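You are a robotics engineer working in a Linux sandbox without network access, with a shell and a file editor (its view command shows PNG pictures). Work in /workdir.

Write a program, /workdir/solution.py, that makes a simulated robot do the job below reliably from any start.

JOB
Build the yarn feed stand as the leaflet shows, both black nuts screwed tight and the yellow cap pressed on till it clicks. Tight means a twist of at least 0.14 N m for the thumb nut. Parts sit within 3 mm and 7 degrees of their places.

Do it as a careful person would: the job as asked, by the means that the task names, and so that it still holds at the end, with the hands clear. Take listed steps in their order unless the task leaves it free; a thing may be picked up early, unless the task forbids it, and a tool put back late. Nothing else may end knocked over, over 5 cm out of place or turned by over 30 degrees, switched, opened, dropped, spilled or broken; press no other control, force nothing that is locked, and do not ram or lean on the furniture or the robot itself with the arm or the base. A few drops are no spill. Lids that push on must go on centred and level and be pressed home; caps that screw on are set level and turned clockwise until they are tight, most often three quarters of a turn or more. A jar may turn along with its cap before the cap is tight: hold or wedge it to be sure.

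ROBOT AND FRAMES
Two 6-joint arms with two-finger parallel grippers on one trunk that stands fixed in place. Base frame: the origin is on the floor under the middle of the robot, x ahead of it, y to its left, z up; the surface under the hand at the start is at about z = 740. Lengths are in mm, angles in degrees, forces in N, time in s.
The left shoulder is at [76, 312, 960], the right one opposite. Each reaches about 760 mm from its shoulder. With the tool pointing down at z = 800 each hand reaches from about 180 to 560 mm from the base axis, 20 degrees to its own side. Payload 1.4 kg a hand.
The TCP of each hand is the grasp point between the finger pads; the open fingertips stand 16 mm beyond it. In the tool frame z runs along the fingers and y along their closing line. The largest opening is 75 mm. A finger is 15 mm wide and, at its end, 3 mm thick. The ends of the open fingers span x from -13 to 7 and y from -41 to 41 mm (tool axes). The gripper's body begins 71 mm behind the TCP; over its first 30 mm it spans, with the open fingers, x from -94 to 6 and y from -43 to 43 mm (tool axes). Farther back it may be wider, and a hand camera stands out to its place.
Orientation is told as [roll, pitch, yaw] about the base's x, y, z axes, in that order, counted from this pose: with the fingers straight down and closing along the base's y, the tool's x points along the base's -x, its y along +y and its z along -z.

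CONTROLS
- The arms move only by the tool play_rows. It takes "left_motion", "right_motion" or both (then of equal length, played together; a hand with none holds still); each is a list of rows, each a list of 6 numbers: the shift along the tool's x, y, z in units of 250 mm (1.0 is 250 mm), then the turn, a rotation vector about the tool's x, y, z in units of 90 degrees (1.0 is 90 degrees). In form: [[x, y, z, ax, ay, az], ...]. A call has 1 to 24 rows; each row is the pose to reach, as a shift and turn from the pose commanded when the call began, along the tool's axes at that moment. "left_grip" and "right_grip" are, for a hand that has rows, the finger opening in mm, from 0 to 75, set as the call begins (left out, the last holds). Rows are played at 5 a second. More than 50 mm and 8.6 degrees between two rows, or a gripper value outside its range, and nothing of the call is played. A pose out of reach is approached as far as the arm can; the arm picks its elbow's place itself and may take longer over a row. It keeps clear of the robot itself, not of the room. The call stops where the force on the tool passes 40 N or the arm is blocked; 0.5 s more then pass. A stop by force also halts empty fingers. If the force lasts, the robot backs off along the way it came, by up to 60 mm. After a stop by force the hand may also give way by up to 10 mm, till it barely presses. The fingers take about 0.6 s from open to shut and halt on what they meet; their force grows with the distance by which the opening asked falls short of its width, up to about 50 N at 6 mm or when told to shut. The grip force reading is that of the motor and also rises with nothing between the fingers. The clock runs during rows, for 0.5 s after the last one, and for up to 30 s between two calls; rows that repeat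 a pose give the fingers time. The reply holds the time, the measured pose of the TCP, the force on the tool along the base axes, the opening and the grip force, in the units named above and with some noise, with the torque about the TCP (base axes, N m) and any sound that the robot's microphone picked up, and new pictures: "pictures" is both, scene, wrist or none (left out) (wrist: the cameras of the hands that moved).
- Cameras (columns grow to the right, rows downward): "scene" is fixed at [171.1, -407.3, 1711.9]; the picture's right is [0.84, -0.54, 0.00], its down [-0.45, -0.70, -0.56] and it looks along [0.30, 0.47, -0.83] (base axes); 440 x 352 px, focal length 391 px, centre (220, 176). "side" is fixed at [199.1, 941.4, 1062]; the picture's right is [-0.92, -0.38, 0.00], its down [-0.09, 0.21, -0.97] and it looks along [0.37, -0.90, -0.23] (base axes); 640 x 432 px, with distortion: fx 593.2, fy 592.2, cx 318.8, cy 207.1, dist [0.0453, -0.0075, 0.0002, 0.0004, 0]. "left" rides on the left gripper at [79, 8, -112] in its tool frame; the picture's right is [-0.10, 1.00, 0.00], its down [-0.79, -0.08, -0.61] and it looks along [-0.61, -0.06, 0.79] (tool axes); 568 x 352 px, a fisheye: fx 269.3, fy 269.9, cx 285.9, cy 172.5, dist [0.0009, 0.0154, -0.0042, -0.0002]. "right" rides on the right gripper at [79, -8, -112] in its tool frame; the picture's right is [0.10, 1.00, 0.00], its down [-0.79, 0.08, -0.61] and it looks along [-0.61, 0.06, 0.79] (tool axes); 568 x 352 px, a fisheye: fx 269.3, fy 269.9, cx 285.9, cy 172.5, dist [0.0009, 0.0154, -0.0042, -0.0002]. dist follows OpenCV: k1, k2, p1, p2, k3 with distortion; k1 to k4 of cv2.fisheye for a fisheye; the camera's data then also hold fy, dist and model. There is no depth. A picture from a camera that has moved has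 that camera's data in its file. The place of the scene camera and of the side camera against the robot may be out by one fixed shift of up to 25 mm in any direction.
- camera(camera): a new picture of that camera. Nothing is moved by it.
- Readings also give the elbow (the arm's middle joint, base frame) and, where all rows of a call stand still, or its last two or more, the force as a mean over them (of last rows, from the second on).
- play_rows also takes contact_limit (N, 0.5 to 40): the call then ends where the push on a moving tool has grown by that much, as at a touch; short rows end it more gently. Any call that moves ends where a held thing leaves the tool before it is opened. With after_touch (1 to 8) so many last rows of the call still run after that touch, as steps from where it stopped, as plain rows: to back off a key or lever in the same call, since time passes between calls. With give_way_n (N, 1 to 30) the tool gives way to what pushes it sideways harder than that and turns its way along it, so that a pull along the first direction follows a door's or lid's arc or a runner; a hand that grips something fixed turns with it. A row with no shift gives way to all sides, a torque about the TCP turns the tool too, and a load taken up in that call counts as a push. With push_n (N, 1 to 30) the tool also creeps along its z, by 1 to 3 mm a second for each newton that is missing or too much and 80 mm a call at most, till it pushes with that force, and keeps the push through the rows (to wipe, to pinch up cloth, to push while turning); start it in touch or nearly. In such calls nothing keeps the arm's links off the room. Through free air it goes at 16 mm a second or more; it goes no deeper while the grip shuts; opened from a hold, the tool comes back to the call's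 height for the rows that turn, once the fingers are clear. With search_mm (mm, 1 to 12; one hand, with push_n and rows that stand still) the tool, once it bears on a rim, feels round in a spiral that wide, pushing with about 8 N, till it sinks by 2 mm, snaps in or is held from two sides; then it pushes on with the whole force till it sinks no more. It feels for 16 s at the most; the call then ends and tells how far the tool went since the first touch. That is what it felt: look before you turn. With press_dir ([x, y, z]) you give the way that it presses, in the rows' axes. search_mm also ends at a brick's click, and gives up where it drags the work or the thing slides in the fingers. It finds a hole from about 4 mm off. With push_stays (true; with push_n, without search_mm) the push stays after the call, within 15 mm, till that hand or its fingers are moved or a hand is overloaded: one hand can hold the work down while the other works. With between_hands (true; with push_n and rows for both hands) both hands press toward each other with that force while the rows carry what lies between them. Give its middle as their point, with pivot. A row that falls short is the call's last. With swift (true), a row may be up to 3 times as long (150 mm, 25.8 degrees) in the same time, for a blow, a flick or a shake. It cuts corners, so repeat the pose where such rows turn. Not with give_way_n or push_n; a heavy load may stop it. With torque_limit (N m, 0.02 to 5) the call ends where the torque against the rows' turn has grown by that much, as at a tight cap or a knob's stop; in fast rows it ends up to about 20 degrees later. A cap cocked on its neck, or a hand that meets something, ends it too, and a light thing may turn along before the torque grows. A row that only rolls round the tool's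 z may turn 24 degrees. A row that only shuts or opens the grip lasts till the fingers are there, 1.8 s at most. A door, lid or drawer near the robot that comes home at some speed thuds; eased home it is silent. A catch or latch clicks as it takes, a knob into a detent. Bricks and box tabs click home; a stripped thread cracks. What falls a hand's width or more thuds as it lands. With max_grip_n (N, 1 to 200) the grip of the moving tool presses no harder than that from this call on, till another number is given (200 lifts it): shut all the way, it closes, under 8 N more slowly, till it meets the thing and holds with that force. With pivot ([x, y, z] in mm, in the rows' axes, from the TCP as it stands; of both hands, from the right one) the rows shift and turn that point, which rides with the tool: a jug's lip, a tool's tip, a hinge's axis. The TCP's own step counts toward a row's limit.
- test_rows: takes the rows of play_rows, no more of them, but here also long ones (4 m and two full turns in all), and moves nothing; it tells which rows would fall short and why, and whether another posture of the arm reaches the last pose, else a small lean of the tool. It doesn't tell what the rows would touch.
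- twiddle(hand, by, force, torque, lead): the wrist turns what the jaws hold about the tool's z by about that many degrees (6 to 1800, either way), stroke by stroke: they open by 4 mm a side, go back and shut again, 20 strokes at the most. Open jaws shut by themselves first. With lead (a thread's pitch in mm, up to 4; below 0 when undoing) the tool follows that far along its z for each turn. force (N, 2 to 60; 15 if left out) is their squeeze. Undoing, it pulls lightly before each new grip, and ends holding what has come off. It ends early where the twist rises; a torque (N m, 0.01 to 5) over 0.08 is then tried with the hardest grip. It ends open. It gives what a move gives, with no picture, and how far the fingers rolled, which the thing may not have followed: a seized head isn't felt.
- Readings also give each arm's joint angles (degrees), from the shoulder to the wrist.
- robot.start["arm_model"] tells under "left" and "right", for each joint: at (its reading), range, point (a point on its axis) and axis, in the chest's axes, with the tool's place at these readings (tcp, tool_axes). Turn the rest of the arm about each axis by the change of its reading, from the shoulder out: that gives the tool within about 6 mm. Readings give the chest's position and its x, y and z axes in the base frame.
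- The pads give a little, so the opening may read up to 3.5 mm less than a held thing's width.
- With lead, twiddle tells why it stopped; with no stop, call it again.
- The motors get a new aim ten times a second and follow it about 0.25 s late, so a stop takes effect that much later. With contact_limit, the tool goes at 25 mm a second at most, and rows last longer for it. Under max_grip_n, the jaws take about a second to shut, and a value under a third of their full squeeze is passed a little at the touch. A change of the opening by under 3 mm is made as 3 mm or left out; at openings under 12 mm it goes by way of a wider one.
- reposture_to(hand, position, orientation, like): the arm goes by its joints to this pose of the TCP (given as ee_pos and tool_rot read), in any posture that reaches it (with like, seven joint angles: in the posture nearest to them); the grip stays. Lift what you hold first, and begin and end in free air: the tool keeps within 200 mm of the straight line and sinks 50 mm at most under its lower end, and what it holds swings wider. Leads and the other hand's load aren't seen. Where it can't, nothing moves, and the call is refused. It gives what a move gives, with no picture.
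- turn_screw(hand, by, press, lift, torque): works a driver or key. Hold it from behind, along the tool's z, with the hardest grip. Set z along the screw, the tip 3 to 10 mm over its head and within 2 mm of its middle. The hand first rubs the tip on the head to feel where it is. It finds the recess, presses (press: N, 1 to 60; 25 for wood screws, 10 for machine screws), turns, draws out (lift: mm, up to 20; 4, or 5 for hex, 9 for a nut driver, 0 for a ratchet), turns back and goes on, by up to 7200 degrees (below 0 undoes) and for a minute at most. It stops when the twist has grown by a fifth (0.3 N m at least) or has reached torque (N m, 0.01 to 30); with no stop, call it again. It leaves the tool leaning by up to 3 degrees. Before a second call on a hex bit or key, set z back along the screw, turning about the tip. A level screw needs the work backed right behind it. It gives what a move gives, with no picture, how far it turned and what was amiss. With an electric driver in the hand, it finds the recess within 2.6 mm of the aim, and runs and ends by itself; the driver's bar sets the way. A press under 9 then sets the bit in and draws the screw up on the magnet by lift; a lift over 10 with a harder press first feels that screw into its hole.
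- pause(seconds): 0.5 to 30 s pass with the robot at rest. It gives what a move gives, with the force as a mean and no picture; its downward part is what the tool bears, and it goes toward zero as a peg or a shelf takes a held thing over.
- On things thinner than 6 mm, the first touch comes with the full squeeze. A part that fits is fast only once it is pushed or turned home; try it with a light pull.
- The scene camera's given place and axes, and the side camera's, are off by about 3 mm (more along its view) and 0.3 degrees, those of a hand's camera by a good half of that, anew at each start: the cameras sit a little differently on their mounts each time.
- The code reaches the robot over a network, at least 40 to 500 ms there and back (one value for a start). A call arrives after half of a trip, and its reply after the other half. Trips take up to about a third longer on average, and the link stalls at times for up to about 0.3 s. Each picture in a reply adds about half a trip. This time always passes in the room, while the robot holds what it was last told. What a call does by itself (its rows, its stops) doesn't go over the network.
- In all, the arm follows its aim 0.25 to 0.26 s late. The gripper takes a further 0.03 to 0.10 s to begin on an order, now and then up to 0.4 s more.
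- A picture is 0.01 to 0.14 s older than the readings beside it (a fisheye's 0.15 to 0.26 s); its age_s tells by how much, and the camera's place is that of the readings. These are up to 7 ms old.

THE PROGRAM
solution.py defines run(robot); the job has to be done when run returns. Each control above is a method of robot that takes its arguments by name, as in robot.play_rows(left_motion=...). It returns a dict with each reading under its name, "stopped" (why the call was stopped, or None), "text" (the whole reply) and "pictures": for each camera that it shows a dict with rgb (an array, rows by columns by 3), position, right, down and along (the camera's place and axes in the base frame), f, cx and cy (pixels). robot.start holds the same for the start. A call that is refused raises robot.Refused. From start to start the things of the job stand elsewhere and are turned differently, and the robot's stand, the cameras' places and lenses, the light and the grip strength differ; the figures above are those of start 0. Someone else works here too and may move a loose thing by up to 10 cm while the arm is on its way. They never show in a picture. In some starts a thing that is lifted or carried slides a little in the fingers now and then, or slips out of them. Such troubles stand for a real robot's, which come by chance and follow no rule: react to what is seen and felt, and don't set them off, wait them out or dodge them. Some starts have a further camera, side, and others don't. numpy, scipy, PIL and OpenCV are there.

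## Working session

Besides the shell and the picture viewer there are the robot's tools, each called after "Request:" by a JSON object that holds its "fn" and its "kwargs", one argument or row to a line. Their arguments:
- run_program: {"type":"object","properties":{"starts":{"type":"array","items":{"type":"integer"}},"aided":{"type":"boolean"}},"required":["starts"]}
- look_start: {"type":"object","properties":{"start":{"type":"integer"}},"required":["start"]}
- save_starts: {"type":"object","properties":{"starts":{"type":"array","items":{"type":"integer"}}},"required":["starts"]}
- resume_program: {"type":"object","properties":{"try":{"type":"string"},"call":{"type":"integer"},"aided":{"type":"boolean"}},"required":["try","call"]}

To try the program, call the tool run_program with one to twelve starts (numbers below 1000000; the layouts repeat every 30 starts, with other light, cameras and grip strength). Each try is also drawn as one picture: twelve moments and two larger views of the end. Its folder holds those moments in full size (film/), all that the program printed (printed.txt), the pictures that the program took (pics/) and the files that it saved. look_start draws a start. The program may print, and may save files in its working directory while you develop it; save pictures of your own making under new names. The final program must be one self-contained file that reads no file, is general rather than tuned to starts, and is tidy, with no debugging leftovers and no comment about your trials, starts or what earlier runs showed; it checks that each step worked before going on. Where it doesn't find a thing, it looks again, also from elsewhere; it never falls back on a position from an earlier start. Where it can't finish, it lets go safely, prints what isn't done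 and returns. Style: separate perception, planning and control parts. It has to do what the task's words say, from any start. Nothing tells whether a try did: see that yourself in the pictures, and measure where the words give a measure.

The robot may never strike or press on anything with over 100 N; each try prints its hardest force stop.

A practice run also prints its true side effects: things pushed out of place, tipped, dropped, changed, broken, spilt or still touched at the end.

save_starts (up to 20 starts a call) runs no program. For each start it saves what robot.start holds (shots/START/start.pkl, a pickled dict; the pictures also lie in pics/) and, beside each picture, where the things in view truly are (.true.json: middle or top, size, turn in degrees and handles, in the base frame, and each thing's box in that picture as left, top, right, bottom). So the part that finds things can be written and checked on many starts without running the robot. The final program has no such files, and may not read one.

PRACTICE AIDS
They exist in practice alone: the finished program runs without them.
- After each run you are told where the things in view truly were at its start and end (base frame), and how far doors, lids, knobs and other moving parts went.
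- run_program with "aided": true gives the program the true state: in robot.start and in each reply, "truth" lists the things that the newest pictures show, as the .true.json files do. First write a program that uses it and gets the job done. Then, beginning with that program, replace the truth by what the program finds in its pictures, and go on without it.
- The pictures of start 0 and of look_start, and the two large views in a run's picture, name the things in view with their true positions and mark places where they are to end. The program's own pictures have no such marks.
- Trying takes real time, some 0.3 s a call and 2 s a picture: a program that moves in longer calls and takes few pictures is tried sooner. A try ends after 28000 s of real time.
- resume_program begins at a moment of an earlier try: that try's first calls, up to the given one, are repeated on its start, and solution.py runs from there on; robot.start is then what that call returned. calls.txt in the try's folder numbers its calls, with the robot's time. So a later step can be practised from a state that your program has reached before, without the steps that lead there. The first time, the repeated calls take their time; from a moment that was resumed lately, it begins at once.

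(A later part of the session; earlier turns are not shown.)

```bash
cd /workdir; cat src/d_planning.py
```

```text
# ======================================================================================
# Planning
# ======================================================================================

class Trouble(Exception):
    """A step has not gone as planned."""


class BadGrip(Trouble):
    """A part has to be put down and taken anew."""


def tilted(tilt):
    """The tool's turn with its fingers pointing down and, by the tilt, outward along x."""
    return rotation(np.multiply.outer(tilt, [0, -1, 0])) @ TOOL_DOWN


def pad_grip(tilt, height, pad=(1, 0, 9)):
    """The tool's pose in a thing's frame with the given point of the pads on its axis at that height."""
    return pose(tilted(tilt), height * UP - tilted(tilt) @ pad)


def low_grip(tilt, lift=0.0):
    """The tool's pose in a flat thing's frame with the fingertips level with its underside."""
    grip = pad_grip(tilt, 0)
    return shift(z=lift - apply(grip, FINGERTIP)[2]) @ grip


def flat_grip(along, heading, upper):
    """The tool's pose in the bar's frame, lying level with one finger over the bar and one under it."""
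    turn = rotation(heading * UP) @ rotation([upper * np.pi / 2, 0, 0]) @ tilted(np.pi / 2)
    return pose(turn, [along, 0, SHAPES["guide bar"].height / 2] - turn @ [-1, 0, 4])


class Handling:
    """How a kind of part is held: its grips, its width, the squeeze, and whether the tips go down to the ground."""

    def __init__(self, grips, width, squeeze, grounded=False, opening=None):
        self.grips, self.width, self.squeeze, self.grounded = np.array(grips), width, squeeze, grounded
        self.opening = opening or min(75.0, width + (16 if width < 36 else 30))


def handling_of(thing):
    if thing.kind == "mast":
        return Handling([pad_grip(tilt * DEG, 128, (-6, 0, -4)) for tilt in range(30, 91, 5)], 18, 60, opening=60)
    if thing.kind.endswith("cone"):
        return Handling([pad_grip(tilt * DEG, 66, (-3, 0, 0)) for tilt in range(20, 81, 5)], 42, 22)
    if thing.kind == "guide bar":
        grips = [upright([along, 0, 0], askew * DEG) @ low_grip(tilt * DEG) for along, askew, tilt
                 in product((-40, -18, 18, 40), (0, -12, 12, -24, 24, -36, 36), range(-20, 46, 8))]
        return Handling(grips, 23.8, 60, True, 54)
    lift = 3.0 if thing.kind == "cap" else 0.0
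    return Handling([low_grip(tilt * DEG, lift) for tilt in range(0, 51, 5)], 2 * thing.shape.radius, 25, not lift)


def toppled_handling(thing):
    """Grips across the axis of a thing that lies on its side."""
    usual, lying = handling_of(thing), thing.shape.postures[1]
    x, _, height = apply(lying, (60 if thing.kind.endswith("cone") else thing.shape.height / 2) * UP)
    lift = max(0.0, height - 12)
    grips = [invert(lying) @ upright([x, 0, 0], (heading + askew) * DEG) @ low_grip(tilt * DEG, lift)
             for heading, askew, tilt in product((0, 180), (0, -18, 18, -36, 36), range(-40, 71, 10))]
    return Handling(grips, usual.width, usual.squeeze, not lift, min(75, usual.width + 36))


def handlings_of(thing):
    """The usual way to hold a thing, and then those for when it is hard to get at."""
    if toppled(thing.pose):
        return [toppled_handling(thing)]
    return [handling_of(thing)] + ([CONE_BY_CORE] if thing.kind.endswith("cone") else [])


CONE_BY_CORE = Handling([low_grip(tilt * DEG, 82.5) for tilt in range(30, 81, 2)], 22, 30, opening=44)
BAR_BY_FACES = Handling([flat_grip(along, side * (90 + heading) * DEG, upper) for along, side, heading, upper
                         in product((-58, -36, 36, 58), (-1, 1), range(-40, 41, 20), (-1, 1))], 12.9, 60, opening=40)


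def askew(thing, tool):
    """By how much the fingers turn a thing with straight sides as they shut on it."""
    frame = thing.pose
    period = np.pi if toppled(frame) else thing.shape.period
    angle = np.arctan2(tool[..., 1, 1], tool[..., 0, 1]) - np.arctan2(frame[1, 1], frame[0, 1])
    return wrap(angle, period) if period else 0.0


def turned(shape, frame):
    """The frame at each yaw at which the shape looks the same."""
    return frame @ upright([0, 0, 0], np.arange(0, 0.1 if toppled(frame) else 359 * DEG, shape.period or 10 * DEG))


def gripper(tool, opening):
    """Centres and radii of the balls that fill a gripper at this pose."""
    return apply(tool, GRIPPER_BALLS[:, :3] + np.outer(GRIPPER_BALLS[:, 4], [0, opening / 2, 0])), GRIPPER_BALLS[:, 3]


def gap(balls, others):
    """The gap between each of some sets of balls and one other set."""
    (centres, radii), (theirs, their_radii) = balls, others
    return ((cdist(centres.reshape(-1, 3), theirs) - their_radii).min(1).reshape(centres.shape[:-1]) - radii).min(-1)


class Place:
    """Where a part goes: on an upright axis of its carrier, entering at one height and resting at another."""

    def __init__(self, name, side, carrier, at, mouth, rest, tip=None):
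        self.name, self.side, self.carrier, self.at = name, side, carrier, at
        self.mouth, self.rest, self.tip = mouth, rest, tip or mouth

    def frame(self, height):
        return self.carrier.pose @ shift(*self.at, height)

    def offset(self, thing):
        """The thing's foot, seen from where it is to rest."""
        return (invert(self.frame(self.rest)) @ thing.pose)[:3, 3]

    def height(self, thing):
        return self.rest + self.offset(thing)[2]


class Spot(Place):
    """A bare place on the table, given by the pose in which a thing can rest there."""

    def __init__(self, resting):
        super().__init__("table", None, None, None, 0.0, 0.0)
        self.resting = resting

    def frame(self, height):
        return shift(z=height) @ self.resting


def bare_spots(world, thing):
    """Spots for a thing on the part of the table that the job takes up; roomy and near ones come first."""
    posture = thing.shape.postures[-1 if toppled(thing.pose) else 0]
    yaws = np.arange(0, thing.shape.yaw_period(posture) or 0.1, 30 * DEG)
    frames = np.array([upright([x, y, TABLE_Z], yaw) @ posture
                       for x, y, yaw in product(range(350, 651, 50), range(-400, 401, 50), yaws)])
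    room, way = world.room_round(thing, frames), np.linalg.norm((frames - thing.pose)[:, :2, 3], axis=1)
    return [Spot(frames[i]) for i in np.argsort(way / 5 - np.minimum(room, 110)) if room[i] > 35]


class Planner:
    """Finds joint angles and routes for one arm."""

    EASY = np.radians([[-80, -20, 35, -78, 20, -100], [80, 90, 150, 78, 160, 100]])  # joint ranges for detours

    def __init__(self, world, side):
        self.world, self.hand, self.chain = world, world.hands[side], world.hands[side].chain
        self.other = next(hand for hand in world.hands.values() if hand is not self.hand)
        self.outward = 1 if side == "left" else -1

    def bearing(self, place):
        """The direction from the arm's foot to a place."""
        offset = np.asarray(place)[..., :2] - self.chain.points[0, :2]
        return np.arctan2(offset[..., 1], offset[..., 0])

    def solve(self, tools, near=None, slack=0.0, reserve=1.0):
        """Joint readings at which the tool truly is at these poses, and which of them are well in reach."""
        if near is None:
            near = np.zeros(tools.shape[:-2] + (6,)) + np.radians([0, 50, 65, 35, 90, 0])
            near[..., 0] = self.bearing(tools[..., :3, 3]) * self.chain.axes[0, 2]
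        joints, miss = self.chain.solve(tools, near, lambda q: self.hand.tool_at(q, slack))
        room = np.minimum(joints - self.chain.limits[0], self.chain.limits[1] - joints).min(-1)
        return joints, (miss < 0.5) & (room > reserve * 6 * DEG) & (joints[..., 2] > reserve * 22 * DEG)

    def balls(self, hand, joints, opening):
        """Centres and radii of the balls that fill an arm and what it holds."""
        local, radii = gripper(np.eye(4), opening)
        if thing := self.world.held(hand):
            corners = np.vstack([thing.shape.corners, thing.shape.inside[:40]])
            local = np.vstack([local, apply(invert(hand.pose) @ thing.pose, corners)])
            radii = np.pad(radii, (0, len(corners)))
        points = hand.chain.skeleton(hand.links(joints, 0.0))[0]
        forearm = points[..., 2:3, :] + np.linspace(0, 1, 6)[:, None] * (points[..., 3:4, :] - points[..., 2:3, :])
        return np.concatenate([apply(hand.tool_at(joints), local), forearm], -2), np.r_[radii, [42] * 6]

    def clearance(self, joints, opening=None, working=False):
        """For each posture, the gap to the nearest thing, the table and (less a margin) the other arm.

        At work the other arm will make way, and the fingertips and the held thing may touch what they work on.
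        A stretched arm follows its aim badly, so its gripper's body keeps farther from loose things.
        """
        centres, radii = self.balls(self.hand, joints, self.hand.opening if opening is None else opening)
        tips, load = working & (radii < 3.6), working & (radii == 0)
        berth = (radii > 15) * np.interp(joints[:, 2:3], [35 * DEG, 55 * DEG], [22, 0])
        gaps = np.minimum(centres[..., 2] - TABLE_Z + 100 * tips, TRUNK.distance(centres))
        for thing in self.world.standing():
            frame, ground = thing.pose, thing.kind in FIXTURES or (bool(thing.place) and thing.shape.height < 20)
            near = np.linalg.norm(centres - apply(frame, thing.shape.centre), axis=-1) < thing.shape.size + radii + 60
            near &= ~(tips if ground else load)
            if near.any():
                points = apply(invert(frame), centres[near])
                distances = np.min([solid.distance(points) for solid in thing.shape.solids], axis=0)
                gaps[near] = np.minimum(gaps[near], distances - thing.loose() * berth[near])
        gaps = (gaps - radii).min(-1)
        if not working:
            theirs, their_radii = self.balls(self.other, self.other.joints, self.other.opening)
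            gaps = np.minimum(gaps, gap((centres, 1.5 * radii), (theirs, 1.5 * their_radii)) - 8)
        return gaps

    def cost(self, tools, opening):
        """For each tool pose a cost that is low where the arm has room and is at ease."""
        joints, reached = self.solve(tools)
        cost = np.full(reached.shape, np.inf)
        if reached.any():
            q = joints[reached]
            gaps = self.clearance(q, opening, working=True)
            cost[reached] = (np.where(gaps < 0.5, np.inf, 3 * np.maximum(0, 1 - gaps / 10) ** 2)
                             + (q[:, 5] / (80 * DEG)) ** 2 + ((q[:, 4] - 90 * DEG) / (40 * DEG)) ** 2
                             + np.maximum(0, (55 * DEG - q[:, 2]) / (20 * DEG)) ** 2
                             + np.maximum(0, (40 * DEG - q[:, 2]) / (4 * DEG)) ** 2
                             + np.maximum(0, (np.abs(q[:, 3]) - 72 * DEG) / (8 * DEG)) ** 2)
        return cost

    def holding_cost(self, frames, grips, rise, opening):
        """For each grip and frame, the cost of holding a thing there and so much higher."""
        tools = np.array([[shift(z=height) @ frames @ grip for height in (0, rise)] for grip in grips])
        return self.cost(tools, opening).max(1)

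    def placing_cost(self, frames, grips, place, opening):
        return self.holding_cost(frames, grips, place.tip - place.rest + 5, opening)

    def grasp(self, thing, handling, place=None):
        """The best grip for taking the thing and for putting it in its place, and that grip's cost."""
        here, grips = turned(thing.shape, thing.pose), handling.grips
        tools = here @ grips[:, None]
        tilts, slants = np.arccos(-tools[..., 2, 2].clip(-1, 1)), tools[..., 2, 1]
        taking = (self.holding_cost(here, grips, 30, handling.opening) + (tilts / (70 * DEG)) ** 2
                  + (slants / (5 * DEG)) ** 2 + (askew(thing, tools) / (20 * DEG)) ** 2)
        cost = taking.min(1) + (apply(grips, FINGERTIP)[:, 0] / 70) ** 2
        if place:
            there = turned(thing.shape, place.frame(place.rest))
            cost += self.placing_cost(there, grips, place, handling.opening).min(1)
        best = cost.argmin()
        return invert(thing.pose) @ here[taking[best].argmin()] @ grips[best], cost[best]

    def facing(self, thing, handling, place):
        """The held thing's best yaw at its place, as a turn from the carrier's axes."""
        grip, rest = invert(thing.pose) @ self.hand.pose, place.frame(place.rest)
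        there = turned(thing.shape, rest)
        costs = self.placing_cost(there, [grip], place, handling.opening)[0]
        if not np.isfinite(costs.min()):
            raise BadGrip(f"the {thing.kind} cannot be brought to its place with this grip")
        return invert(rest) @ there[costs.argmin()]

    def stroke(self, axis, grips, opening):
        """The grip that can turn a thing farthest about the z of a frame, and the yaws at the stroke's ends."""
        strokes = []
        for grip in grips:
            middle = self.bearing(axis[:3, 3]) - yaw_of(axis) + np.pi / 2 - np.arctan2(grip[1, 1], grip[0, 1])
            yaws = middle + np.arange(-100, 101, 10) * DEG
            frames = axis @ upright([0, 0, 0], yaws)
            clear = self.holding_cost(frames, [grip], 8, opening)[0] < 3.0
            for reserve, worth in ((2.0, 1.0), (1.0, 0.3)):
                easy = clear & self.solve(frames @ grip, reserve=reserve)[1]
                strokes += [(worth * (after - first), grip, yaws[after - 1], yaws[first])
                            for first, after in np.flatnonzero(np.diff(np.r_[False, easy, False])).reshape(-1, 2)
                            if after - first > 3]
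        if not strokes:
            raise BadGrip("there is no room to turn the nut")
        return max(strokes, key=lambda stroke: stroke[0])[1:]

    def meeting(self, giver, thing, handling, place):
        """Where the other arm should hold the thing for this one to take it over, and this one's grip."""
        held, grips = invert(thing.pose) @ giver.hand.pose, handling.grips
        there = turned(thing.shape, place.frame(place.rest))
        room = np.array([gap(gripper(grip, 64), gripper(held, 44)) for grip in grips])
        placing = (self.placing_cost(there, grips, place, handling.opening).min(1) + (grips[:, 0, 3] / 70) ** 2
                   + np.where(room < 12, np.inf, np.maximum(0, 1 - room / 25)))
        spots = product((300, 360, 420), giver.outward * np.array([-60, 20, 100, 180]),
                        TABLE_Z + np.array([110, 160, 210]), range(0, 360, 20))
        frames = np.array([upright(spot[:3], spot[3] * DEG) for spot in spots])
        giving = giver.cost(frames @ held, giver.hand.opening)
        giving[np.isfinite(giving)] += 5 * np.maximum(0, 1 - self.world.room_round(thing, frames[np.isfinite(giving)]) / 60)
        frames, giving = frames[giving < 5], giving[giving < 5]
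        grips, placing = grips[np.argsort(placing)[:12]], np.sort(placing)[:12]
        tools = np.array([[frames @ grip @ shift(z=-back) for back in (0, 55)] for grip in grips])
        cost = self.cost(tools, 75).max(1) + giving + 2 * placing[:, None]
        for i, k in zip(*np.unravel_index(np.argsort(cost, axis=None)[:300], cost.shape)):
            if np.isfinite(cost[i, k]):
                mine = self.balls(self.hand, self.solve(tools[i, :, k])[0], 64)
                centres, radii = self.balls(giver.hand, giver.solve(frames[k] @ held)[0], 44)
                if gap(mine, (centres[radii > 0], radii[radii > 0])).min() > 12:
                    return frames[k], grips[i]
        raise BadGrip(f"the hands cannot pass on the {thing.kind} with this grip")

    def detour(self, ends):
        """Random corners: backing off from the start, swinging round, and coming forward to the goal."""
        rises, backs = (np.outer(RANDOM.uniform(0, 120, 2), UP) for _ in range(2))
        clear, reached = self.solve(upright(rises) @ self.hand.tool_at(ends) @ upright(-backs), ends, reserve=0.4)
        first, last = np.where(reached[:, None], clear, ends)
        between = RANDOM.dirichlet([2, 2, 1]) @ [first, last, self.home()] + RANDOM.normal(0, 10 * DEG, 6)
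        return np.array([first, np.clip(between, *self.EASY), last])

    def spare_room(self, corners):
        """By how much a path has more room than it needs; it needs less where its ends are near things."""
        path = np.vstack([corners[0], self.steps(corners, 12, 4 * DEG)])
        gaps = self.clearance(path)
        way = np.r_[0, np.linalg.norm(np.diff(self.chain.forward(path)[:, :3, 3], axis=0), axis=1)].cumsum()
        return (gaps - np.minimum(28, np.minimum(gaps[0] + 0.2 * way, gaps[-1] + 0.2 * (way[-1] - way)) - 1)).min()

    def route(self, goal):
        """Corners of a clear path through joint space: straight, or lifted, or else found by trial."""
        ends, lifts = np.array([self.hand.joints, goal]), np.radians(np.outer([0, 4, 8, 13, 20, 28], [0, -1, 0, 0, 0, 0]))
        plain = [ends + lift for lift in lifts] + [np.insert(ends + lift, 1, self.home(), 0) for lift in lifts[1:]]
        most, best = -np.inf, None
        for attempt in range(300):
            if attempt < len(plain):
                corners = plain[attempt]
            elif attempt < 40 or attempt % 2:
                corners = self.detour(ends)
            else:
                corners, k = best.copy(), RANDOM.integers(len(best))
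                corners[k] = np.clip(corners[k] + RANDOM.normal(0, 5 * DEG, 6), *self.EASY)
            spare = self.spare_room([ends[0], *corners, goal])
            if spare > most:
                most, best = spare, corners
            if most >= -max(0, attempt - 10) / 15:
                return [*best, goal]
        raise Trouble(f"there is no clear route for the {self.hand.side} arm")

    def steps(self, corners, length, angle, least=0):
        """Joint angles along the corners, so dense that the tool moves and turns no more than given."""
        corners = np.array(corners)
        tools = self.chain.forward(np.linspace(corners[:-1], corners[1:], 7))
        moves = untwist(invert(tools[:-1]) @ tools[1:])
        counts = 6 * np.maximum(np.linalg.norm(moves[..., :3], axis=-1) / length,
                                np.linalg.norm(moves[..., 3:], axis=-1) / angle).max(0)
        path = [np.linspace(start, end, max(least, int(np.ceil(count))) + 1)[1:]
                for (start, end), count in zip(pairwise(corners), counts)]
        return np.vstack(path) if sum(map(len, path)) else corners[-1:]

    def home(self):
        """A folded posture, high and to the arm's own side."""
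        return np.radians([0, 5, 100, 70, 90, 0])

    def viewpoint(self, target, across=None, distance=200.0, height=50.0):
        """A posture whose camera has a free, near view of the target, if asked across another line of sight."""
        joints = np.radians(RANDOM.uniform([-35, -5, 40, -30, 55, -35], [35, 75, 135, 80, 125, 35], (12000, 6)))
        joints[:, 0] += self.bearing(target) * self.chain.axes[0, 2]
        tools = self.hand.tool_at(joints)
        cameras = tools @ self.hand.mounting
        sight, local = target - cameras[:, :3, 3], apply(invert(cameras), target)
        length = np.linalg.norm(sight, axis=1)
        sideways, downward = np.arctan2(local[:, 0], local[:, 2]), np.arctan2(local[:, 1], local[:, 2])
        dip = np.arcsin(-sight[:, 2] / length)
        cost = np.abs(length - distance) / 100 + ((dip - (30 if across is not None else 50) * DEG) / (20 * DEG)) ** 2
        if across is not None:
            cost += 2 * (sight[:, :2] @ across[:2] / np.linalg.norm(sight[:, :2], axis=1) / np.linalg.norm(across[:2])) ** 2
        clear = (np.abs(sideways) < 40 * DEG) & (downward > -26 * DEG) & (downward < np.abs(sideways) * 0.7 - 17 * DEG)
        clear &= (tools[:, 2, 3] > TABLE_Z + height) & (tools[:, 0, 3] < LEAFLET_X)
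        joints, eyes, cost = joints[clear], cameras[clear, :3, 3], cost[clear]
        screens = self.world.solids([thing for thing in self.world.things if thing.held_by()]) + self.other.solids()
        for point in (target, target - 20 * UP):
            rays = (eyes - point) / np.linalg.norm(eyes - point, axis=1, keepdims=True)
            depths = np.array([solid.hit(apply(invert(frame), point), rays @ frame[:3, :3]) for frame, solid in screens])
            cost += 1.5 * (np.abs(depths - 130) < 105).any(0)
        best = np.argsort(cost)[:250]
        return joints[best[np.argmin(cost[best] + 5 * np.maximum(0, 1 - self.clearance(joints[best]) / 45))]]
```

```bash
cd /workdir; sed -n 1,350p src/c_perception.py
```

```text
# ======================================================================================
# Perception
# ======================================================================================

def read_tool(reply, side):
    turn = Rotation.from_euler("xyz", reply[side + "_tool_rot"], degrees=True).as_matrix()
    return pose(turn @ TOOL_DOWN, reply[side + "_ee_pos"])


class View:
    """One fisheye picture of a hand camera, with the maps that shapes are matched against."""

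    TABLE_COLOUR = np.array([0.72, 1.0, 0.84], np.float32)

    def __init__(self, picture, hand):
        self.hand = hand
        self.focal = np.array([picture["f"], picture["fy"]])
        self.centre = np.array([picture["cx"], picture["cy"]])
        self.distortion = np.r_[np.asarray(picture["dist"])[::-1], 1.0]
        raw = picture["rgb"].astype(np.float32) + 1
        smooth = cv2.GaussianBlur(raw, (0, 0), 0.8)
        red, blue = smooth[..., 0] / smooth[..., 1], smooth[..., 2] / smooth[..., 1]
        table = (red > 0.55) & (red < 0.85) & (blue > 0.68) & (blue < 0.98) & (blue > red) & (smooth[..., 1] > 45)
        if table.mean() > 0.05:
            hand.table_colour = np.median(smooth[table], axis=0)
        gain = self.TABLE_COLOUR / hand.table_colour
        self.rgb, self.hsv = raw * gain, cv2.cvtColor(smooth * gain, cv2.COLOR_RGB2HSV)
        self.last = np.array(raw.shape[1::-1]) - 1
        self.maps = {}

    def project(self, points):
        off_axis = np.hypot(points[..., 0], points[..., 1]) + 1e-9
        angle = np.minimum(np.arctan2(off_axis, points[..., 2]), 1.5)
        bent = angle * np.polyval(self.distortion, angle ** 2)
        return points[..., :2] * (bent / off_axis)[..., None] * self.focal + self.centre

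    def rays(self, pixels):
        flat = (pixels - self.centre) / self.focal
        angle = bent = np.linalg.norm(flat, axis=-1, keepdims=True) + 1e-9
        for _ in range(5):
            angle = bent / np.polyval(self.distortion, angle ** 2)
        return np.concatenate([flat / bent * np.sin(angle), np.cos(angle)], -1)

    def shows(self, pixels):
        in_frame = ((pixels > 3) & (pixels < self.last - 3)).all(-1)
        return in_frame & (np.linalg.norm((pixels - self.centre) / self.focal, axis=-1) < 1.06)

    def index(self, pixels):
        whole = np.clip(pixels + 0.5, 0, self.last).astype(int)
        return whole[..., 1], whole[..., 0]

    def colour(self, name):
        """How well each pixel has the named colour, 0 to 1."""
        if name not in self.maps:
            hue, saturation, value = cv2.split(self.hsv)
            channels = ((hue + 60) % 360 - 60, saturation, value)
            fits = [np.clip(np.minimum(channel - low, high - channel) / soft + 0.5, 0, 1)
                    for channel, (low, high), soft in zip(channels, COLOURS[name], (5, 0.08, 0.2))]
            self.maps[name] = fits[0] * fits[1] * fits[2]
        return self.maps[name]

    def edge_maps(self, blur):
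        """Strength of edges across each of eight directions, 0 to 1."""
        if blur not in self.maps:
            red, green, blue = cv2.split(cv2.GaussianBlur(np.log(self.rgb + 0.12), (0, 0), blur))
            features = np.dstack([red - green, blue - green, 0.45 * green]) * blur
            dx, dy = cv2.Sobel(features, cv2.CV_32F, 1, 0), cv2.Sobel(features, cv2.CV_32F, 0, 1)
            xx, xy, yy = (dx * dx).sum(2), (dx * dy).sum(2), (dy * dy).sum(2)
            angles = np.arange(8, dtype=np.float32)[:, None, None] * np.float32(np.pi / 8)
            power = xx * np.cos(angles) ** 2 + xy * np.sin(2 * angles) + yy * np.sin(angles) ** 2
            self.maps[blur] = np.sqrt(np.clip(power, 0, 1))
        return self.maps[blur]

    def find_edges(self, pixels, normals, reach):
        """Offset along each normal to the likeliest edge near the pixel, and that edge's contrast."""
        steps = np.arange(-np.ceil(2 * reach) - 1, np.ceil(2 * reach) + 1.1, 0.5)
        along, profile = normals[:, ::-1] * [1, -1], 0
        for side in (-1, 0, 1):
            grid = ((pixels + side * along)[:, None] + steps[:, None] * normals[:, None]).astype(np.float32)
            profile = profile + cv2.remap(self.rgb, grid[..., 0], grid[..., 1], cv2.INTER_CUBIC) / 3
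        slope = np.linalg.norm(profile[:, 2:] - profile[:, :-2], axis=2)
        before, here, after, steps = slope[:, :-2], slope[:, 1:-1], slope[:, 2:], steps[2:-2]
        merit = ((here >= before) & (here > after)) * np.sqrt(here) * np.exp(-0.5 * (steps / reach) ** 2)
        best = (np.arange(len(pixels)), merit.argmax(1))
        curve = np.minimum(before[best] - 2 * here[best] + after[best], -1e-9)
        offset = steps[best[1]] + np.clip(0.25 * (before[best] - after[best]) / curve, -0.5, 0.5)
        return offset, np.where(merit[best] > 0, here[best], 0)


class Belief:
    """A Kalman filter over all that is estimated; its users each own a block of the state."""

    def __init__(self):
        self.mean, self.cov = np.zeros(0), np.zeros((0, 0))

    def add(self, cov, mean=0.0):
        block = slice(len(self.mean), len(self.mean) + len(cov))
        self.mean, self.cov = np.pad(self.mean, (0, len(cov))), np.pad(self.cov, (0, len(cov)))
        self.mean[block], self.cov[block, block] = mean, cov
        return block

    def fade(self, block, keep, cov):
        """Keeps a share of what is known of the block and adds new uncertainty."""
        self.mean[block] *= keep
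        self.cov[block] *= keep
        self.cov[:, block] *= keep
        self.cov[block, block] += cov

    def redefine(self, block, slope):
        """Restarts the block at zero as a linear function of the state so far."""
        rows = slope @ self.cov
        self.cov[block], self.cov[:, block] = rows, rows.T
        self.cov[block, block], self.mean[block] = rows @ slope.T, 0

    def fuse(self, predict, information):
        """`predict` gives a measurement's slope in the state and what it leaves unexplained."""
        prior = self.mean.copy()
        for _ in range(3):
            slope, rest = predict()
            cross = self.cov @ slope.T
            gain = cross @ np.linalg.solve(np.eye(len(rest)) + information @ slope @ cross, information)
            self.mean = prior + gain @ (rest + slope @ (self.mean - prior))
        self.cov -= gain @ cross.T
        self.cov = (self.cov + self.cov.T) / 2


class Hand:
    """Where a hand and its camera truly are, from the readings and the arm's learnt errors."""

    WOBBLE = spread(0.7, 0.16 * DEG)

    def __init__(self, belief, start, side):
        self.belief, self.side, self.chain = belief, side, Chain(start, side)
        seats = np.zeros((36, 36))
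        for i, axis in enumerate(self.chain.axes):
            seat = spread(2.5 if i == 0 else 0.7, 0.08 * DEG)
            seat[3:, 3:] += np.outer(axis, axis) * (1.8 * DEG) ** 2
            seats[6 * i:6 * i + 6, 6 * i:6 * i + 6] = seat
        self.seats = belief.add(seats)
        self.sag = belief.add(np.diag(np.radians([0, 1, 1, 3, 4, 1]) ** 2), np.radians([0, 0, 0, 5, 3, 0]))
        self.play = belief.add(np.diag([0.15, 0.05, 0.05, 0.05, 0.1, 0.1]) ** 2, [0.55, 0.06, 0.04, 0.02, 0.19, 0.1])
        self.wobble = belief.add(self.WOBBLE)
        self.mount = belief.add(spread(1.8, 0.25 * DEG))
        picture = start["pictures"][side]
        camera = pose(np.c_[picture["right"], picture["down"], picture["along"]], picture["position"])
        self.camera_in_tool = twist(untwist(invert(read_tool(start, side)) @ camera))
        self.table_colour = View.TABLE_COLOUR * 110
        self.joints, self.slack, self.opening = self.chain.rest, np.zeros(6), start[side + "_gripper_width"]

    def moved(self, joints, aim, opening):
        """Takes in new readings. What the error model leaves over changes as the arm moves, most at full stretch."""
        slack = np.clip(joints - aim, -0.45 * DEG, 0.45 * DEG)
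        way = np.linalg.norm(joints - self.joints) + np.linalg.norm(slack - self.slack)
        keep = np.exp(-way / (25 * DEG)) * (1 - 0.12 * min(1, way / DEG))
        stretch = np.interp(joints[2], [30 * DEG, 62 * DEG], [1, 0]) ** 2
        self.belief.fade(self.wobble, keep, (1 - keep ** 2) * (self.WOBBLE + spread(4 * stretch, 0.25 * DEG * stretch)))
        self.joints, self.slack, self.opening = joints, slack, opening

    def strained(self):
        """A load has come or gone, which bends the arm by an unknown amount."""
        self.belief.fade(self.wobble, 1, 6 * self.WOBBLE)

    def levers(self, joints):
        """The lever (m) of the gripper's weight about each joint."""
        return -self.chain.jacobian(joints, (-40, 0, -110))[..., 2, :] / 1000

    def links(self, joints, slack):
        mean = self.belief.mean
        bent = joints + mean[self.sag] * self.levers(joints) + mean[self.play] * slack
        return self.chain.links(bent, mean[self.seats].reshape(6, 6))

    def tool_at(self, joints, slack=0.0):
        return self.links(joints, slack)[..., 5, :, :] @ self.chain.tool @ twist(self.belief.mean[self.wobble])

    @property
    def pose(self):
        return self.tool_at(self.joints, self.slack)

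    @property
    def mounting(self):
        return self.camera_in_tool @ twist(self.belief.mean[self.mount])

    @property
    def camera(self):
        return self.pose @ self.mounting

    def slope(self):
        """The hand's small motion, as a twist in the base frame, for each number of the state."""
        result = np.zeros((6, len(self.belief.mean)))
        links = self.links(self.joints, self.slack)
        points, axes = self.chain.skeleton(links)
        turns = [np.eye(3)] + list(links[:5, :3, :3])
        result[:, self.seats] = np.hstack([adjoint(pose(turn, point)) for turn, point in zip(turns, points)])
        screws = np.c_[np.cross(points, axes), axes].T
        result[:, self.sag], result[:, self.play] = screws * self.levers(self.joints), screws * self.slack
        result[:, self.wobble] = adjoint(self.pose)
        return result

    def camera_slope(self):
        result = self.slope()
        result[:, self.mount] = adjoint(self.camera)
        return result

    def touches(self, point, height):
        """Takes in that a point of the tool rests on a surface of this height."""
        def predict():
            place = apply(self.pose, point)
            return np.r_[UP, np.cross(place, UP)][None] @ self.slope(), np.array([height - place[2]])

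        self.belief.fuse(predict, np.eye(1) / 0.6 ** 2)

    def solids(self):
        """The gripper and the forearm as (frame, solid)."""
        tool = self.pose
        points, axes = self.chain.skeleton(self.links(self.joints, self.slack))
        along = (points[3] - points[2]) / np.linalg.norm(points[3] - points[2])
        forearm = pose(np.c_[np.cross(axes[2], along), axes[2], along], points[2])
        jaws = [tool @ shift(y=side * self.opening / 2) for side in (-1, -1, 1, 1)]
        return list(zip(jaws, FINGERS)) + [(tool, PALM), (forearm, LIMB)]


class Thing:
    """A part or fixture, placed relative to what carries it: a thing, a hand or (None) the table."""

    def __init__(self, belief, kind):
        self.belief, self.kind, self.shape = belief, kind, SHAPES[kind]
        self.block = belief.add(np.zeros((6, 6)))
        self.parent, self.local = None, np.eye(4)
        self.known, self.last_seen, self.last_seat = False, None, None
        self.only_from = None  # a small thing seen from this one point alone may be a mere likeness
        self.place, self.seated = None, False  # where it has been put, and whether it has been seen to sit there
        self.span = 0.0  # the fingers' opening when they took it

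    @property
    def seat(self):
        return self.local if self.parent is None else self.parent.pose @ self.local

    @property
    def pose(self):
        return self.seat @ twist(self.belief.mean[self.block])

    def held_by(self):
        return self.parent if isinstance(self.parent, Hand) else None

    def slope(self):
        result = np.zeros((6, len(self.belief.mean))) if self.parent is None else self.parent.slope()
        result[:, self.block] += adjoint(pose(self.seat[:3, :3], self.pose[:3, 3]))
        return result

    def put(self, parent, local, cov):
        """Starts the estimate anew at a pose in the parent's frame."""
        self.parent, self.local, self.known = parent, local, True
        self.belief.fade(self.block, 0, cov)

    def lose(self):
        self.last_seen = apply(self.pose, self.shape.centre)
        self.parent, self.known, self.place, self.seated = None, False, None, False

    @contextmanager
    def supposed(self, frame):
        """For planning, the thing is taken to stand elsewhere for a while."""
        kept, (self.parent, self.local) = (self.parent, self.local), (None, frame)
        yield
        self.parent, self.local = kept

    def loose(self):
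        return self.known and not (self.place or self.held_by() or self.kind in FIXTURES)

    def pass_to(self, hand):
        """From now on the thing moves with this hand."""
        frame = self.pose
        self.belief.redefine(self.block, adjoint(invert(frame)) @ (self.slope() - hand.slope()))
        self.parent, self.local, self.span = hand, invert(hand.pose) @ frame, hand.opening

    def slipped_out(self):
        return abs(self.parent.opening - self.span) > 4

    def loosen(self, cov):
        self.belief.fade(self.block, 1, cov)

    def nudged(self):
        """A seated thing has been touched, and may lean otherwise within the play of its seat."""
        if self.seated:
            self.belief.fade(self.block, 0.3, spread(0.25, np.radians([0.6, 0.6, 0.3])))

    def play(self):
        """How far the thing may shift unnoticed, as a covariance in its own axes."""
        if self.held_by():
            carry = adjoint(invert(self.pose) @ self.parent.pose)
            return carry @ spread((4, 0.3, 4), np.radians([1, 7, 1])) @ carry.T
        if self.parent:
            return spread((0.7, 0.7, 6), np.radians([2, 2, 0]))
        return self.shape.sliding(self.pose, 8, 7 * DEG)

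    def doubt(self, other):
        """By how much the place of the thing's foot is uncertain, seen from another thing."""
        slope = (adjoint(invert(self.pose)) @ (self.slope() - other.slope()))[:3]
        return np.sqrt(np.linalg.eigvalsh(slope @ self.belief.cov @ slope.T).max())

    def centred_in(self, hand):
        """Takes in that the fingers have shut evenly on the thing."""
        def predict():
            frame = self.pose @ shift(z=(invert(self.pose) @ hand.pose)[2, 3].clip(0, self.shape.height))
            local = invert(hand.pose) @ frame
            slope = adjoint(pose(local[:3, :3], [0, 0, 0])) @ adjoint(invert(frame)) @ (self.slope() - hand.slope())
            return slope[1:2], -local[1:2, 3]

        self.belief.fuse(predict, np.eye(1) / 0.6 ** 2)


class Match:
    """The fit of one shape to one view; `frame` is the shape's pose in the camera's frame."""

    def __init__(self, view, shape, frame, cov, others):
        self.view, self.shape, self.frame, self.others = view, shape, frame, others
        self.prior, self.cov = frame, cov
        self.edge_share = self.least_share = self.colour_share = self.contrast = self.surprise = 0.0
        self.render()

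    def first_hits(self, points):
        """For the rays to points of the shape: their lengths, where they end, and on which solid."""
        points = apply(self.frame, points)
        lengths = np.linalg.norm(points, axis=1)
        rays = points / lengths[:, None]
        own = [(invert(self.frame), solid) for solid in self.shape.solids]
        depths = np.array([solid.hit(back[:3, 3], rays @ back[:3, :3].T) for back, solid in own + self.others])
        depths = np.vstack([np.full(len(rays), 1e6), depths])
        return lengths, depths.min(0), depths.argmin(0) - 1

    def render(self):
        """Picks the samples of edges and of colour that the view should show."""
        shape, view = self.shape, self.view
        edges = shape.edges(invert(self.frame)[:3, 3])
        points = np.vstack([edges[:, :3], shape.inside, shape.around])
        role = np.repeat([0, 1, 2], [len(edges), len(shape.inside), len(shape.around)])
        lengths, depths, hits = self.first_hits(points)
        shown = view.shows(view.project(apply(self.frame, points)))
        alike = np.array([solid.colour == shape.colour for solid in shape.solids]
                         + [solid.colour == shape.colour for _, solid in self.others] + [False])[hits]
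        own = (hits >= 0) & (hits < len(shape.solids))
        self.edges = edges[(shown & (depths > lengths - 0.4))[role == 0]]
        self.inside = points[shown & (role == 1) & own & alike]
        self.around = points[shown & (role == 2) & ~own & ~alike & (depths > lengths)]
        self.exposure = (shown & own)[role == 1].mean()
        self.length = self.outline()[2].sum()

    def outline(self):
        """The edge samples' pixels, normals and lengths in the picture."""
```

```bash
cd /workdir; sed -n 350,690p src/c_perception.py; cat dev/ed.py
```

```text
        """The edge samples' pixels, normals and lengths in the picture."""
        pixels = self.view.project(apply(self.frame, self.edges[:, :3]))
        along = (self.view.project(apply(self.frame, self.edges[:, :3] + 0.01 * self.edges[:, 3:])) - pixels) * 100
        lengths = np.linalg.norm(along, axis=1) + 1e-9
        return pixels, along[:, ::-1] * [1, -1] / lengths[:, None], np.minimum(lengths, 4)

    def flow(self, points):
        """The points' pixels, and how these move with each number of a twist of the shape."""
        nudges = np.vstack([np.zeros(6), np.eye(6) * 1e-4])
        pixels = self.view.project(apply(self.frame @ twist(nudges), points))
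        return pixels[0], (pixels[1:] - pixels[0]) * 1e4

    def blur(self, cov):
        """By how many pixels the edges are uncertain."""
        flow = self.flow(self.edges[:, :3])[1]
        return np.sqrt(np.einsum("ink,ij,jnk->n", flow, cov, flow).mean())

    def sighted(self, sway):
        """Takes in that the shape's middle is on its line of sight to within so many mm."""
        pixel = self.flow(self.shape.centre[None])[1][:, 0].T
        noise = (sway * self.view.focal[0] / np.linalg.norm(apply(self.frame, self.shape.centre))) ** 2 * np.eye(2)
        self.cov = self.cov - self.cov @ pixel.T @ np.linalg.solve(pixel @ self.cov @ pixel.T + noise, pixel @ self.cov)

    def fit(self):
        self.search()
        self.refine()
        return self

    def visible(self):
        return self.length > 25 and len(self.edges) >= 12

    def search(self):
        """Narrows down the pose by drawing from its uncertainty and keeping the best draws."""
        cov, precision = self.cov, np.linalg.inv(self.cov + spread(0.3, 0.2 * DEG))
        for _ in range(7):
            if not self.visible() or (blur := self.blur(cov)) < 1.0:
                return
            values, vectors = np.linalg.eigh(cov)
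            draws = RANDOM.normal(size=(1500 if blur > 4 else 500, 6)) * np.sqrt(np.abs(values)) @ vectors.T * 1.3
            draws[0] = 0
            away = draws + untwist(invert(self.prior) @ self.frame)
            merit = self.merit(draws, 3.0 if blur > 6 else 1.5 if blur > 2 else 1.0)
            best = draws[np.argsort(0.006 * (away @ precision * away).sum(1) - merit)[:12]]
            self.frame = self.frame @ twist(best[:2].mean(0))
            cov = 0.7 * np.cov(best.T) + 0.1 * cov
            self.render()

    def merit(self, draws, blur):
        def pixels(points):
            centre, flow = self.flow(points)
            return self.view.index(centre + np.tensordot(draws, flow, 1))

        some = slice(None, None, len(self.edges) // 250 + 1)
        _, normals, lengths = (part[some] for part in self.outline())
        direction = np.round(np.arctan2(normals[:, 1], normals[:, 0]) * 8 / np.pi).astype(int) % 8
        merit = self.view.edge_maps(blur)[(direction, *pixels(self.edges[some, :3]))] @ lengths / lengths.sum()
        for points, weight in ((self.inside, 0.4), (self.around, -0.3)):
            if self.shape.colour and len(points) > 8:
                merit += weight * self.view.colour(self.shape.colour)[pixels(points[:70])].mean(1)
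        return merit

    def refine(self):
        """Fits the edges to a fraction of a pixel and rates the result."""
        for reach in (2.0, 1.5, 1.0, 1.0):
            if not self.visible():
                return
            pixels, normals, lengths = self.outline()
            offsets, contrast = self.view.find_edges(pixels, normals, reach)
            slope = np.einsum("ink,nk->ni", self.flow(self.edges[:, :3])[1], normals)
            clear = np.clip((contrast - 0.025) / 0.1, 0, 1)
            weights = lengths / 4 * clear / (1 + (offsets / (0.45 * reach)) ** 2) / 0.4 ** 2
            information, pull = slope.T @ (slope * weights[:, None]), slope.T @ (weights * offsets)
            to_prior = untwist(invert(self.frame) @ self.prior)
            step = np.linalg.solve(np.eye(6) + self.cov @ information, self.cov @ pull + to_prior)
            self.measured = self.frame @ twist(step), np.linalg.solve(
                information + np.diag(np.repeat([1e-3, 1.0], 3)), pull - information @ step)
            self.frame = self.frame @ twist(step)
        self.information = np.linalg.solve(np.eye(6) + information @ self.model_error(), information)
        away = untwist(invert(self.prior) @ self.frame) + self.measured[1]
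        self.surprise = away @ np.linalg.solve(np.eye(6) + self.information @ self.cov, self.information @ away)
        met = lengths * ((np.abs(offsets - slope @ step) < 0.8) & (contrast > 0.045))
        across = self.edges[:, 3:5] ** 2 / (self.edges[:, 3:] ** 2).sum(1, keepdims=True)
        self.edge_share, self.least_share = met.sum() / lengths.sum(), (met @ across / (lengths @ across + 3)).min()
        self.colour_share, around = (self.coloured(points) for points in (self.inside, self.around))
        self.contrast = self.colour_share - around

    def coloured(self, points):
        if not self.shape.colour or len(points) < 4:
            return 0.5
        return self.view.colour(self.shape.colour)[self.view.index(self.view.project(apply(self.frame, points)))].mean()

    def model_error(self):
        """What slightly wrong sizes and edges make of the pose, however many samples there are."""
        middle = self.edges[:, :3].mean(0)
        sight = middle - invert(self.frame)[:3, 3]
        slip = 0.07 + 0.1 * np.linalg.norm(sight) / self.view.focal[0]
        share = 1.3 * slip / np.sqrt(((self.edges[:, :3] - middle) ** 2).sum(1).mean())
        cov = spread(slip, share)
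        cov[:3, :3] += np.outer(sight, sight) * share ** 2
        carry = adjoint(shift(*middle))
        return carry @ cov @ carry.T

    def confirmed(self):
        return (self.visible() and self.surprise < 40 and self.edge_share > 0.45
                and self.edge_share + self.colour_share / 2 > 0.75)

    def doubtful(self):
        return self.length > 90 and self.exposure > 0.3 and (self.edge_share < 0.72 or self.surprise > 25)

    def absent(self):
        return self.length > 55 and self.exposure > 0.7 and self.edge_share < 0.4 and self.colour_share < 0.15

    def convincing(self):
        needed = 0.78 if self.shape.size < 45 else 0.66
        return (self.length > 55 and self.exposure > 0.55 and self.edge_share > needed and self.least_share > 0.45
                and self.contrast > 0.4 and self.on_table())

    def on_table(self):
        """Whether the bare ground round the foot has the table's colour; this rules out printed likenesses."""
        frame = self.view.hand.camera @ self.frame
        foot = apply(frame, 1.2 * self.shape.around - 0.2 * self.shape.centre)
        foot = apply(invert(frame), foot * [1, 1, 0] + self.shape.ground(frame) * UP)
        pixels = self.view.project(apply(self.frame, foot))
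        bare = self.view.shows(pixels) & (self.first_hits(foot)[2] < 0)
        return bare.mean() < 0.25 or self.view.colour("table")[self.view.index(pixels[bare])].mean() > 0.35


class World:
    """All things and both hands, kept up to date from the hand cameras' pictures."""

    def __init__(self, start):
        self.belief = Belief()
        self.hands = {side: Hand(self.belief, start, side) for side in ("left", "right")}
        self.things = [Thing(self.belief, kind) for kind, count in KIT.items() for _ in range(count)]
        self.one("mast").last_seat = self.one("block"), shift(z=MAST_IN_BLOCK), None

    def all(self, kind):
        return [thing for thing in self.things if thing.kind == kind]

    def one(self, kind):
        return self.all(kind)[0]

    def standing(self):
        return [thing for thing in self.things if thing.known and not thing.held_by()]

    def held(self, hand):
        return next((thing for thing in self.things if thing.held_by() is hand), None)

    def solids(self, without=()):
        """The known things' solids as (frame, solid)."""
        frames = [(thing.pose, thing) for thing in self.things if thing.known and thing not in without]
        return [(frame, solid) for frame, thing in frames for solid in thing.shape.solids]

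    def room_round(self, thing, frames):
        """The gap between a thing at each of these poses and all others."""
        points = apply(frames, thing.shape.inside)
        return np.min([solid.distance(apply(invert(frame), points)).min(-1)
                       for frame, solid in self.solids([thing])], axis=0)

    def relation(self, thing, hand):
        """The thing's pose in the hand's camera, and that pose's slope in the state."""
        frame = thing.pose
        return invert(hand.camera) @ frame, adjoint(invert(frame)) @ (thing.slope() - hand.camera_slope())

    def match(self, thing, view, play=0.0):
        frame, slope = self.relation(thing, view.hand)
        solids = self.solids([thing]) + [pair for hand in self.hands.values() for pair in hand.solids()]
        camera = view.hand.camera
        others = [(invert(place) @ camera, solid) for place, solid in solids]
        sight = apply(frame, thing.shape.centre)
        sight_line = sight / np.linalg.norm(sight)
        others = [(back, solid) for back, solid in others
                  if np.linalg.norm(np.cross(solid.centre - back[:3, 3], back[:3, :3] @ sight_line))
                  < solid.radius + 1.3 * thing.shape.size + 30]
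        return Match(view, thing.shape, frame, slope @ self.belief.cov @ slope.T + play, others)

    def accept(self, thing, match):
        fitted, rest = match.measured

        def predict():
            frame, slope = self.relation(thing, match.view.hand)
            return slope, untwist(invert(frame) @ fitted) + rest

        self.belief.fuse(predict, match.information)

    def rematch(self, thing, match):
        """Tries whether the thing fits clearly better if it has shifted, and if so takes that in."""
        play = thing.play()
        wider = self.match(thing, match.view, play).fit()
        better = wider.confirmed() and wider.edge_share > max(0.7, match.edge_share + 0.15 * (match.surprise < 40))
        if better:
            thing.loosen(play)
            self.accept(thing, wider)
        return better

    def track(self, thing, views, may_shift=True):
        """Updates a known thing. Gives True if it is seen, False if it should have been, else None."""
        seen = None
        for view in views:
            match = self.match(thing, view).fit()
            if may_shift and not thing.seated and match.doubtful() and self.rematch(thing, match):
                self.track(thing, [other for other in views if other is not view], may_shift=False)
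                return True
            if match.confirmed():
                self.accept(thing, match)
                seen = True
                if thing.only_from is not None and np.linalg.norm(view.hand.camera[:3, 3] - thing.only_from) > 60:
                    thing.only_from = None if match.convincing() else thing.only_from
            elif not seen and match.visible() and match.exposure > 0.5:
                seen = False
                if may_shift and thing.loose() and match.absent():
                    thing.lose()
                    break
        return seen

    @staticmethod
    def in_sight(thing, view):
        points = apply(invert(view.hand.camera) @ thing.pose, thing.shape.inside)
        return view.shows(view.project(points)).mean() > 0.1 and np.linalg.norm(points, axis=1).min() < 650

    def support(self, places):
        """Height of the surface at these places: the table, a strip or the base plate."""
        heights = np.full(len(places), TABLE_Z)
        for thing in self.all("strip") + self.all("base"):
            if thing.known:
                slab = thing.shape.solids[0]
                over = (np.abs(apply(invert(thing.pose), places)[:, :2]) < slab.corners.max(0)[:2]).all(1)
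                heights[over] = TABLE_Z + slab.corners[:, 2].max()
        return heights

    def candidates(self, shape, posture, view, loose):
        """Poses at which the view has the shape's colour inside its outline and not round it."""
        def rate(frames, count):
            seen = invert(camera) @ frames @ posture
            inside, around = (colour[view.index(view.project(apply(seen, points[:count])))].mean(1)
                              for points in (shape.inside, shape.around))
            return inside - around

        colour, camera, period = view.colour(shape.colour), view.hand.camera, shape.yaw_period(posture)
        pixels = np.argwhere(colour > 0.6)[:, ::-1]
        rays = view.rays(pixels) @ camera[:3, :3].T
        rays = rays[(rays[:, 2] < -0.3) & view.shows(pixels)]
        if len(rays) < 15:
            return []
        rays = rays[RANDOM.integers(len(rays), size=5000)]
        yaws, points = RANDOM.uniform(0, period, len(rays)), apply(posture, RANDOM.choice(shape.inside, len(rays)))
        points, heights = (rotation(np.outer(yaws, UP)) @ points[..., None])[..., 0], TABLE_Z
        for _ in range(2):
            places = camera[:3, 3] + rays * ((heights + points[:, 2] - camera[2, 3]) / rays[:, 2])[:, None] - points
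            heights = self.support(places) if loose else heights
        frames = upright(places, yaws)[(places[:, 0] > 150) & (places[:, 0] < 880) & (np.abs(places[:, 1]) < 600)]
        merit, found = rate(frames, 40), []
        while len(found) < 6 and len(merit) and merit.max() > 0.2:
            best = first = frames[merit.argmax()]
            for scale in (0.2, 0.1, 0.05):
                steps = RANDOM.normal(0, scale, (150, 3)) * [shape.size, shape.size, 1.5 * bool(period)]
                tries = best @ upright(steps * [1, 1, 0], steps[:, 2])
                best = tries[rate(tries, 120).argmax()]
            found.append(best @ posture)
            for frame in (first, best):
                near = np.linalg.norm(frames[:, :3, 3] - frame[:3, 3], axis=1) < max(12, 0.4 * shape.size)
                merit[near & (frames[:, :3, 0] @ frame[:3, 0] > (0 if period > np.pi else -2))] = 0
        return found

    def free(self, thing, frame):
        """Whether the thing would stand clear of all known things there."""
        points = apply(frame, thing.shape.inside)
        return all((solid.distance(apply(invert(place), points)) < 0).mean() < 0.1
                   for place, solid in self.solids([other for other in self.things if thing in (other, other.parent)]))

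    def discover(self, thing, view):
        """Looks all over the view for a thing whose place is not known; a lost one may lean or have toppled."""
        shape, rated, guesses = thing.shape, [], []
        for posture in shape.postures[:1 if thing.last_seen is None else None]:
            for frame in self.candidates(shape, posture, view, thing.kind not in FIXTURES):
                guesses.append((frame, shape.sliding(frame, 60, 7 * DEG), 0.04 * toppled(frame)))
                if thing.last_seen is not None and thing.kind not in FIXTURES and not toppled(frame):
                    guesses.append((shift(z=3) @ frame, guesses[-1][1] + shape.leaning(), 0.08))
        for frame, cov, handicap in guesses:
            thing.put(None, frame, cov)
            match = self.match(thing, view)
            match.sighted(2 + shape.size / 18)
            for _ in range(2):
                if match.fit().contrast < 0.4 or match.edge_share > 0.85:
                    break
            if match.convincing() and self.free(thing, view.hand.camera @ match.frame):
                rated.append((match.edge_share + match.contrast / 2 - handicap, frame, cov, match))
        thing.known = False
        if rated:
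            _, frame, cov, match = max(rated, key=lambda entry: entry[0])
            thing.put(None, frame, cov)
            thing.only_from = view.hand.camera[:3, 3] if shape.size < 100 else None
            self.accept(thing, match)
        return thing.known

    def discover_in_seat(self, thing, view):
        """Looks for a thing on or in what has last carried it. The mast starts in its block."""
        if thing.last_seat and thing.last_seat[0].known:
            carrier, local, place = thing.last_seat
            thing.put(carrier, local, spread(0.3, DEG))
            if thing.last_seen is not None:
                match = self.match(thing, view, thing.play()).fit()
                thing.known = match.confirmed() and match.length > 3 * thing.shape.size and match.edge_share > 0.75
                if thing.known:
                    thing.place = place
                    thing.loosen(thing.play())
                    self.accept(thing, match)
        return thing.known

    def relocate(self, fixture, view):
        """A fixture that does not show where it stood may have been moved; if it is not found, it stays."""
        frame, state = fixture.local, (self.belief.mean.copy(), self.belief.cov.copy())
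        found = self.discover(fixture, view)
        if not found:
            fixture.local, fixture.known, (self.belief.mean, self.belief.cov) = frame, True, state
        return found

    def survey(self, views):
        """Tracks what is known and looks for the rest. Tells for each thing what tracking has given."""
        seen = {thing: self.track(thing, [view for view in views if self.in_sight(thing, view)])
                for thing in self.things if thing.known}
        for view in views:
            for thing in seen:
                if thing.kind in FIXTURES and seen[thing] is False:
                    seen[thing] = self.relocate(thing, view)
            seen.update(dict.fromkeys(self.discover_all(view), True))
        return seen

    def discover_all(self, view):
        """Looks for the missing things, first for what the parts may lie on; gives those found."""
        missing = [thing for thing in self.things if not thing.known]
        for kind in KIT:
            for thing in self.all(kind):
                if not (thing.known or self.discover_in_seat(thing, view)
                        or thing.shape.colour and self.discover(thing, view)):
                    break
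        return [thing for thing in missing if thing.known]
def sub(f,a,b,n=1):
    import glob
    f=glob.glob('/workdir/src/'+f+'*')[0]
    s=open(f).read(); assert s.count(a)>=1,(f,a); assert n!=1 or s.count(a)==1,(f,a,s.count(a)); open(f,'w').write(s.replace(a,b))
def cut(f,a,b,new):
    """replace from the start of a up to (not including) b"""
    import glob
    f=glob.glob('/workdir/src/'+f+'*')[0]
    s=open(f).read(); assert s.count(a)==1,(f,a,s.count(a)); i=s.index(a); j=s.index(b,i+1) if b else len(s); open(f,'w').write(s[:i]+new+s[j:])
```

```bash
cd /workdir; for d in runs/025_* runs/024_*; do grep -h -A1 "taker" $d/notes.txt | grep -v "^--" | paste - - | grep "plan" | awk '{ $1=""; print }' | sed 's/np.float64//g'; done | grep -E "cone|mast|bar|cap" | sed -E 's/ +[0-9.]+ plan/ plan/' | sort -k3 | awk '{print}' | head -130 | cut -c1-90 | column -c 200 | head -70; grep -h -c aside runs/02[45]_*/notes.txt | tr '\n' ' '
```

```text
0 0 0 0 1 0 0 0 0 1 0 0 0 0 0 0 0 0 0 1 0 0 0 0 bash: column: command not found
```

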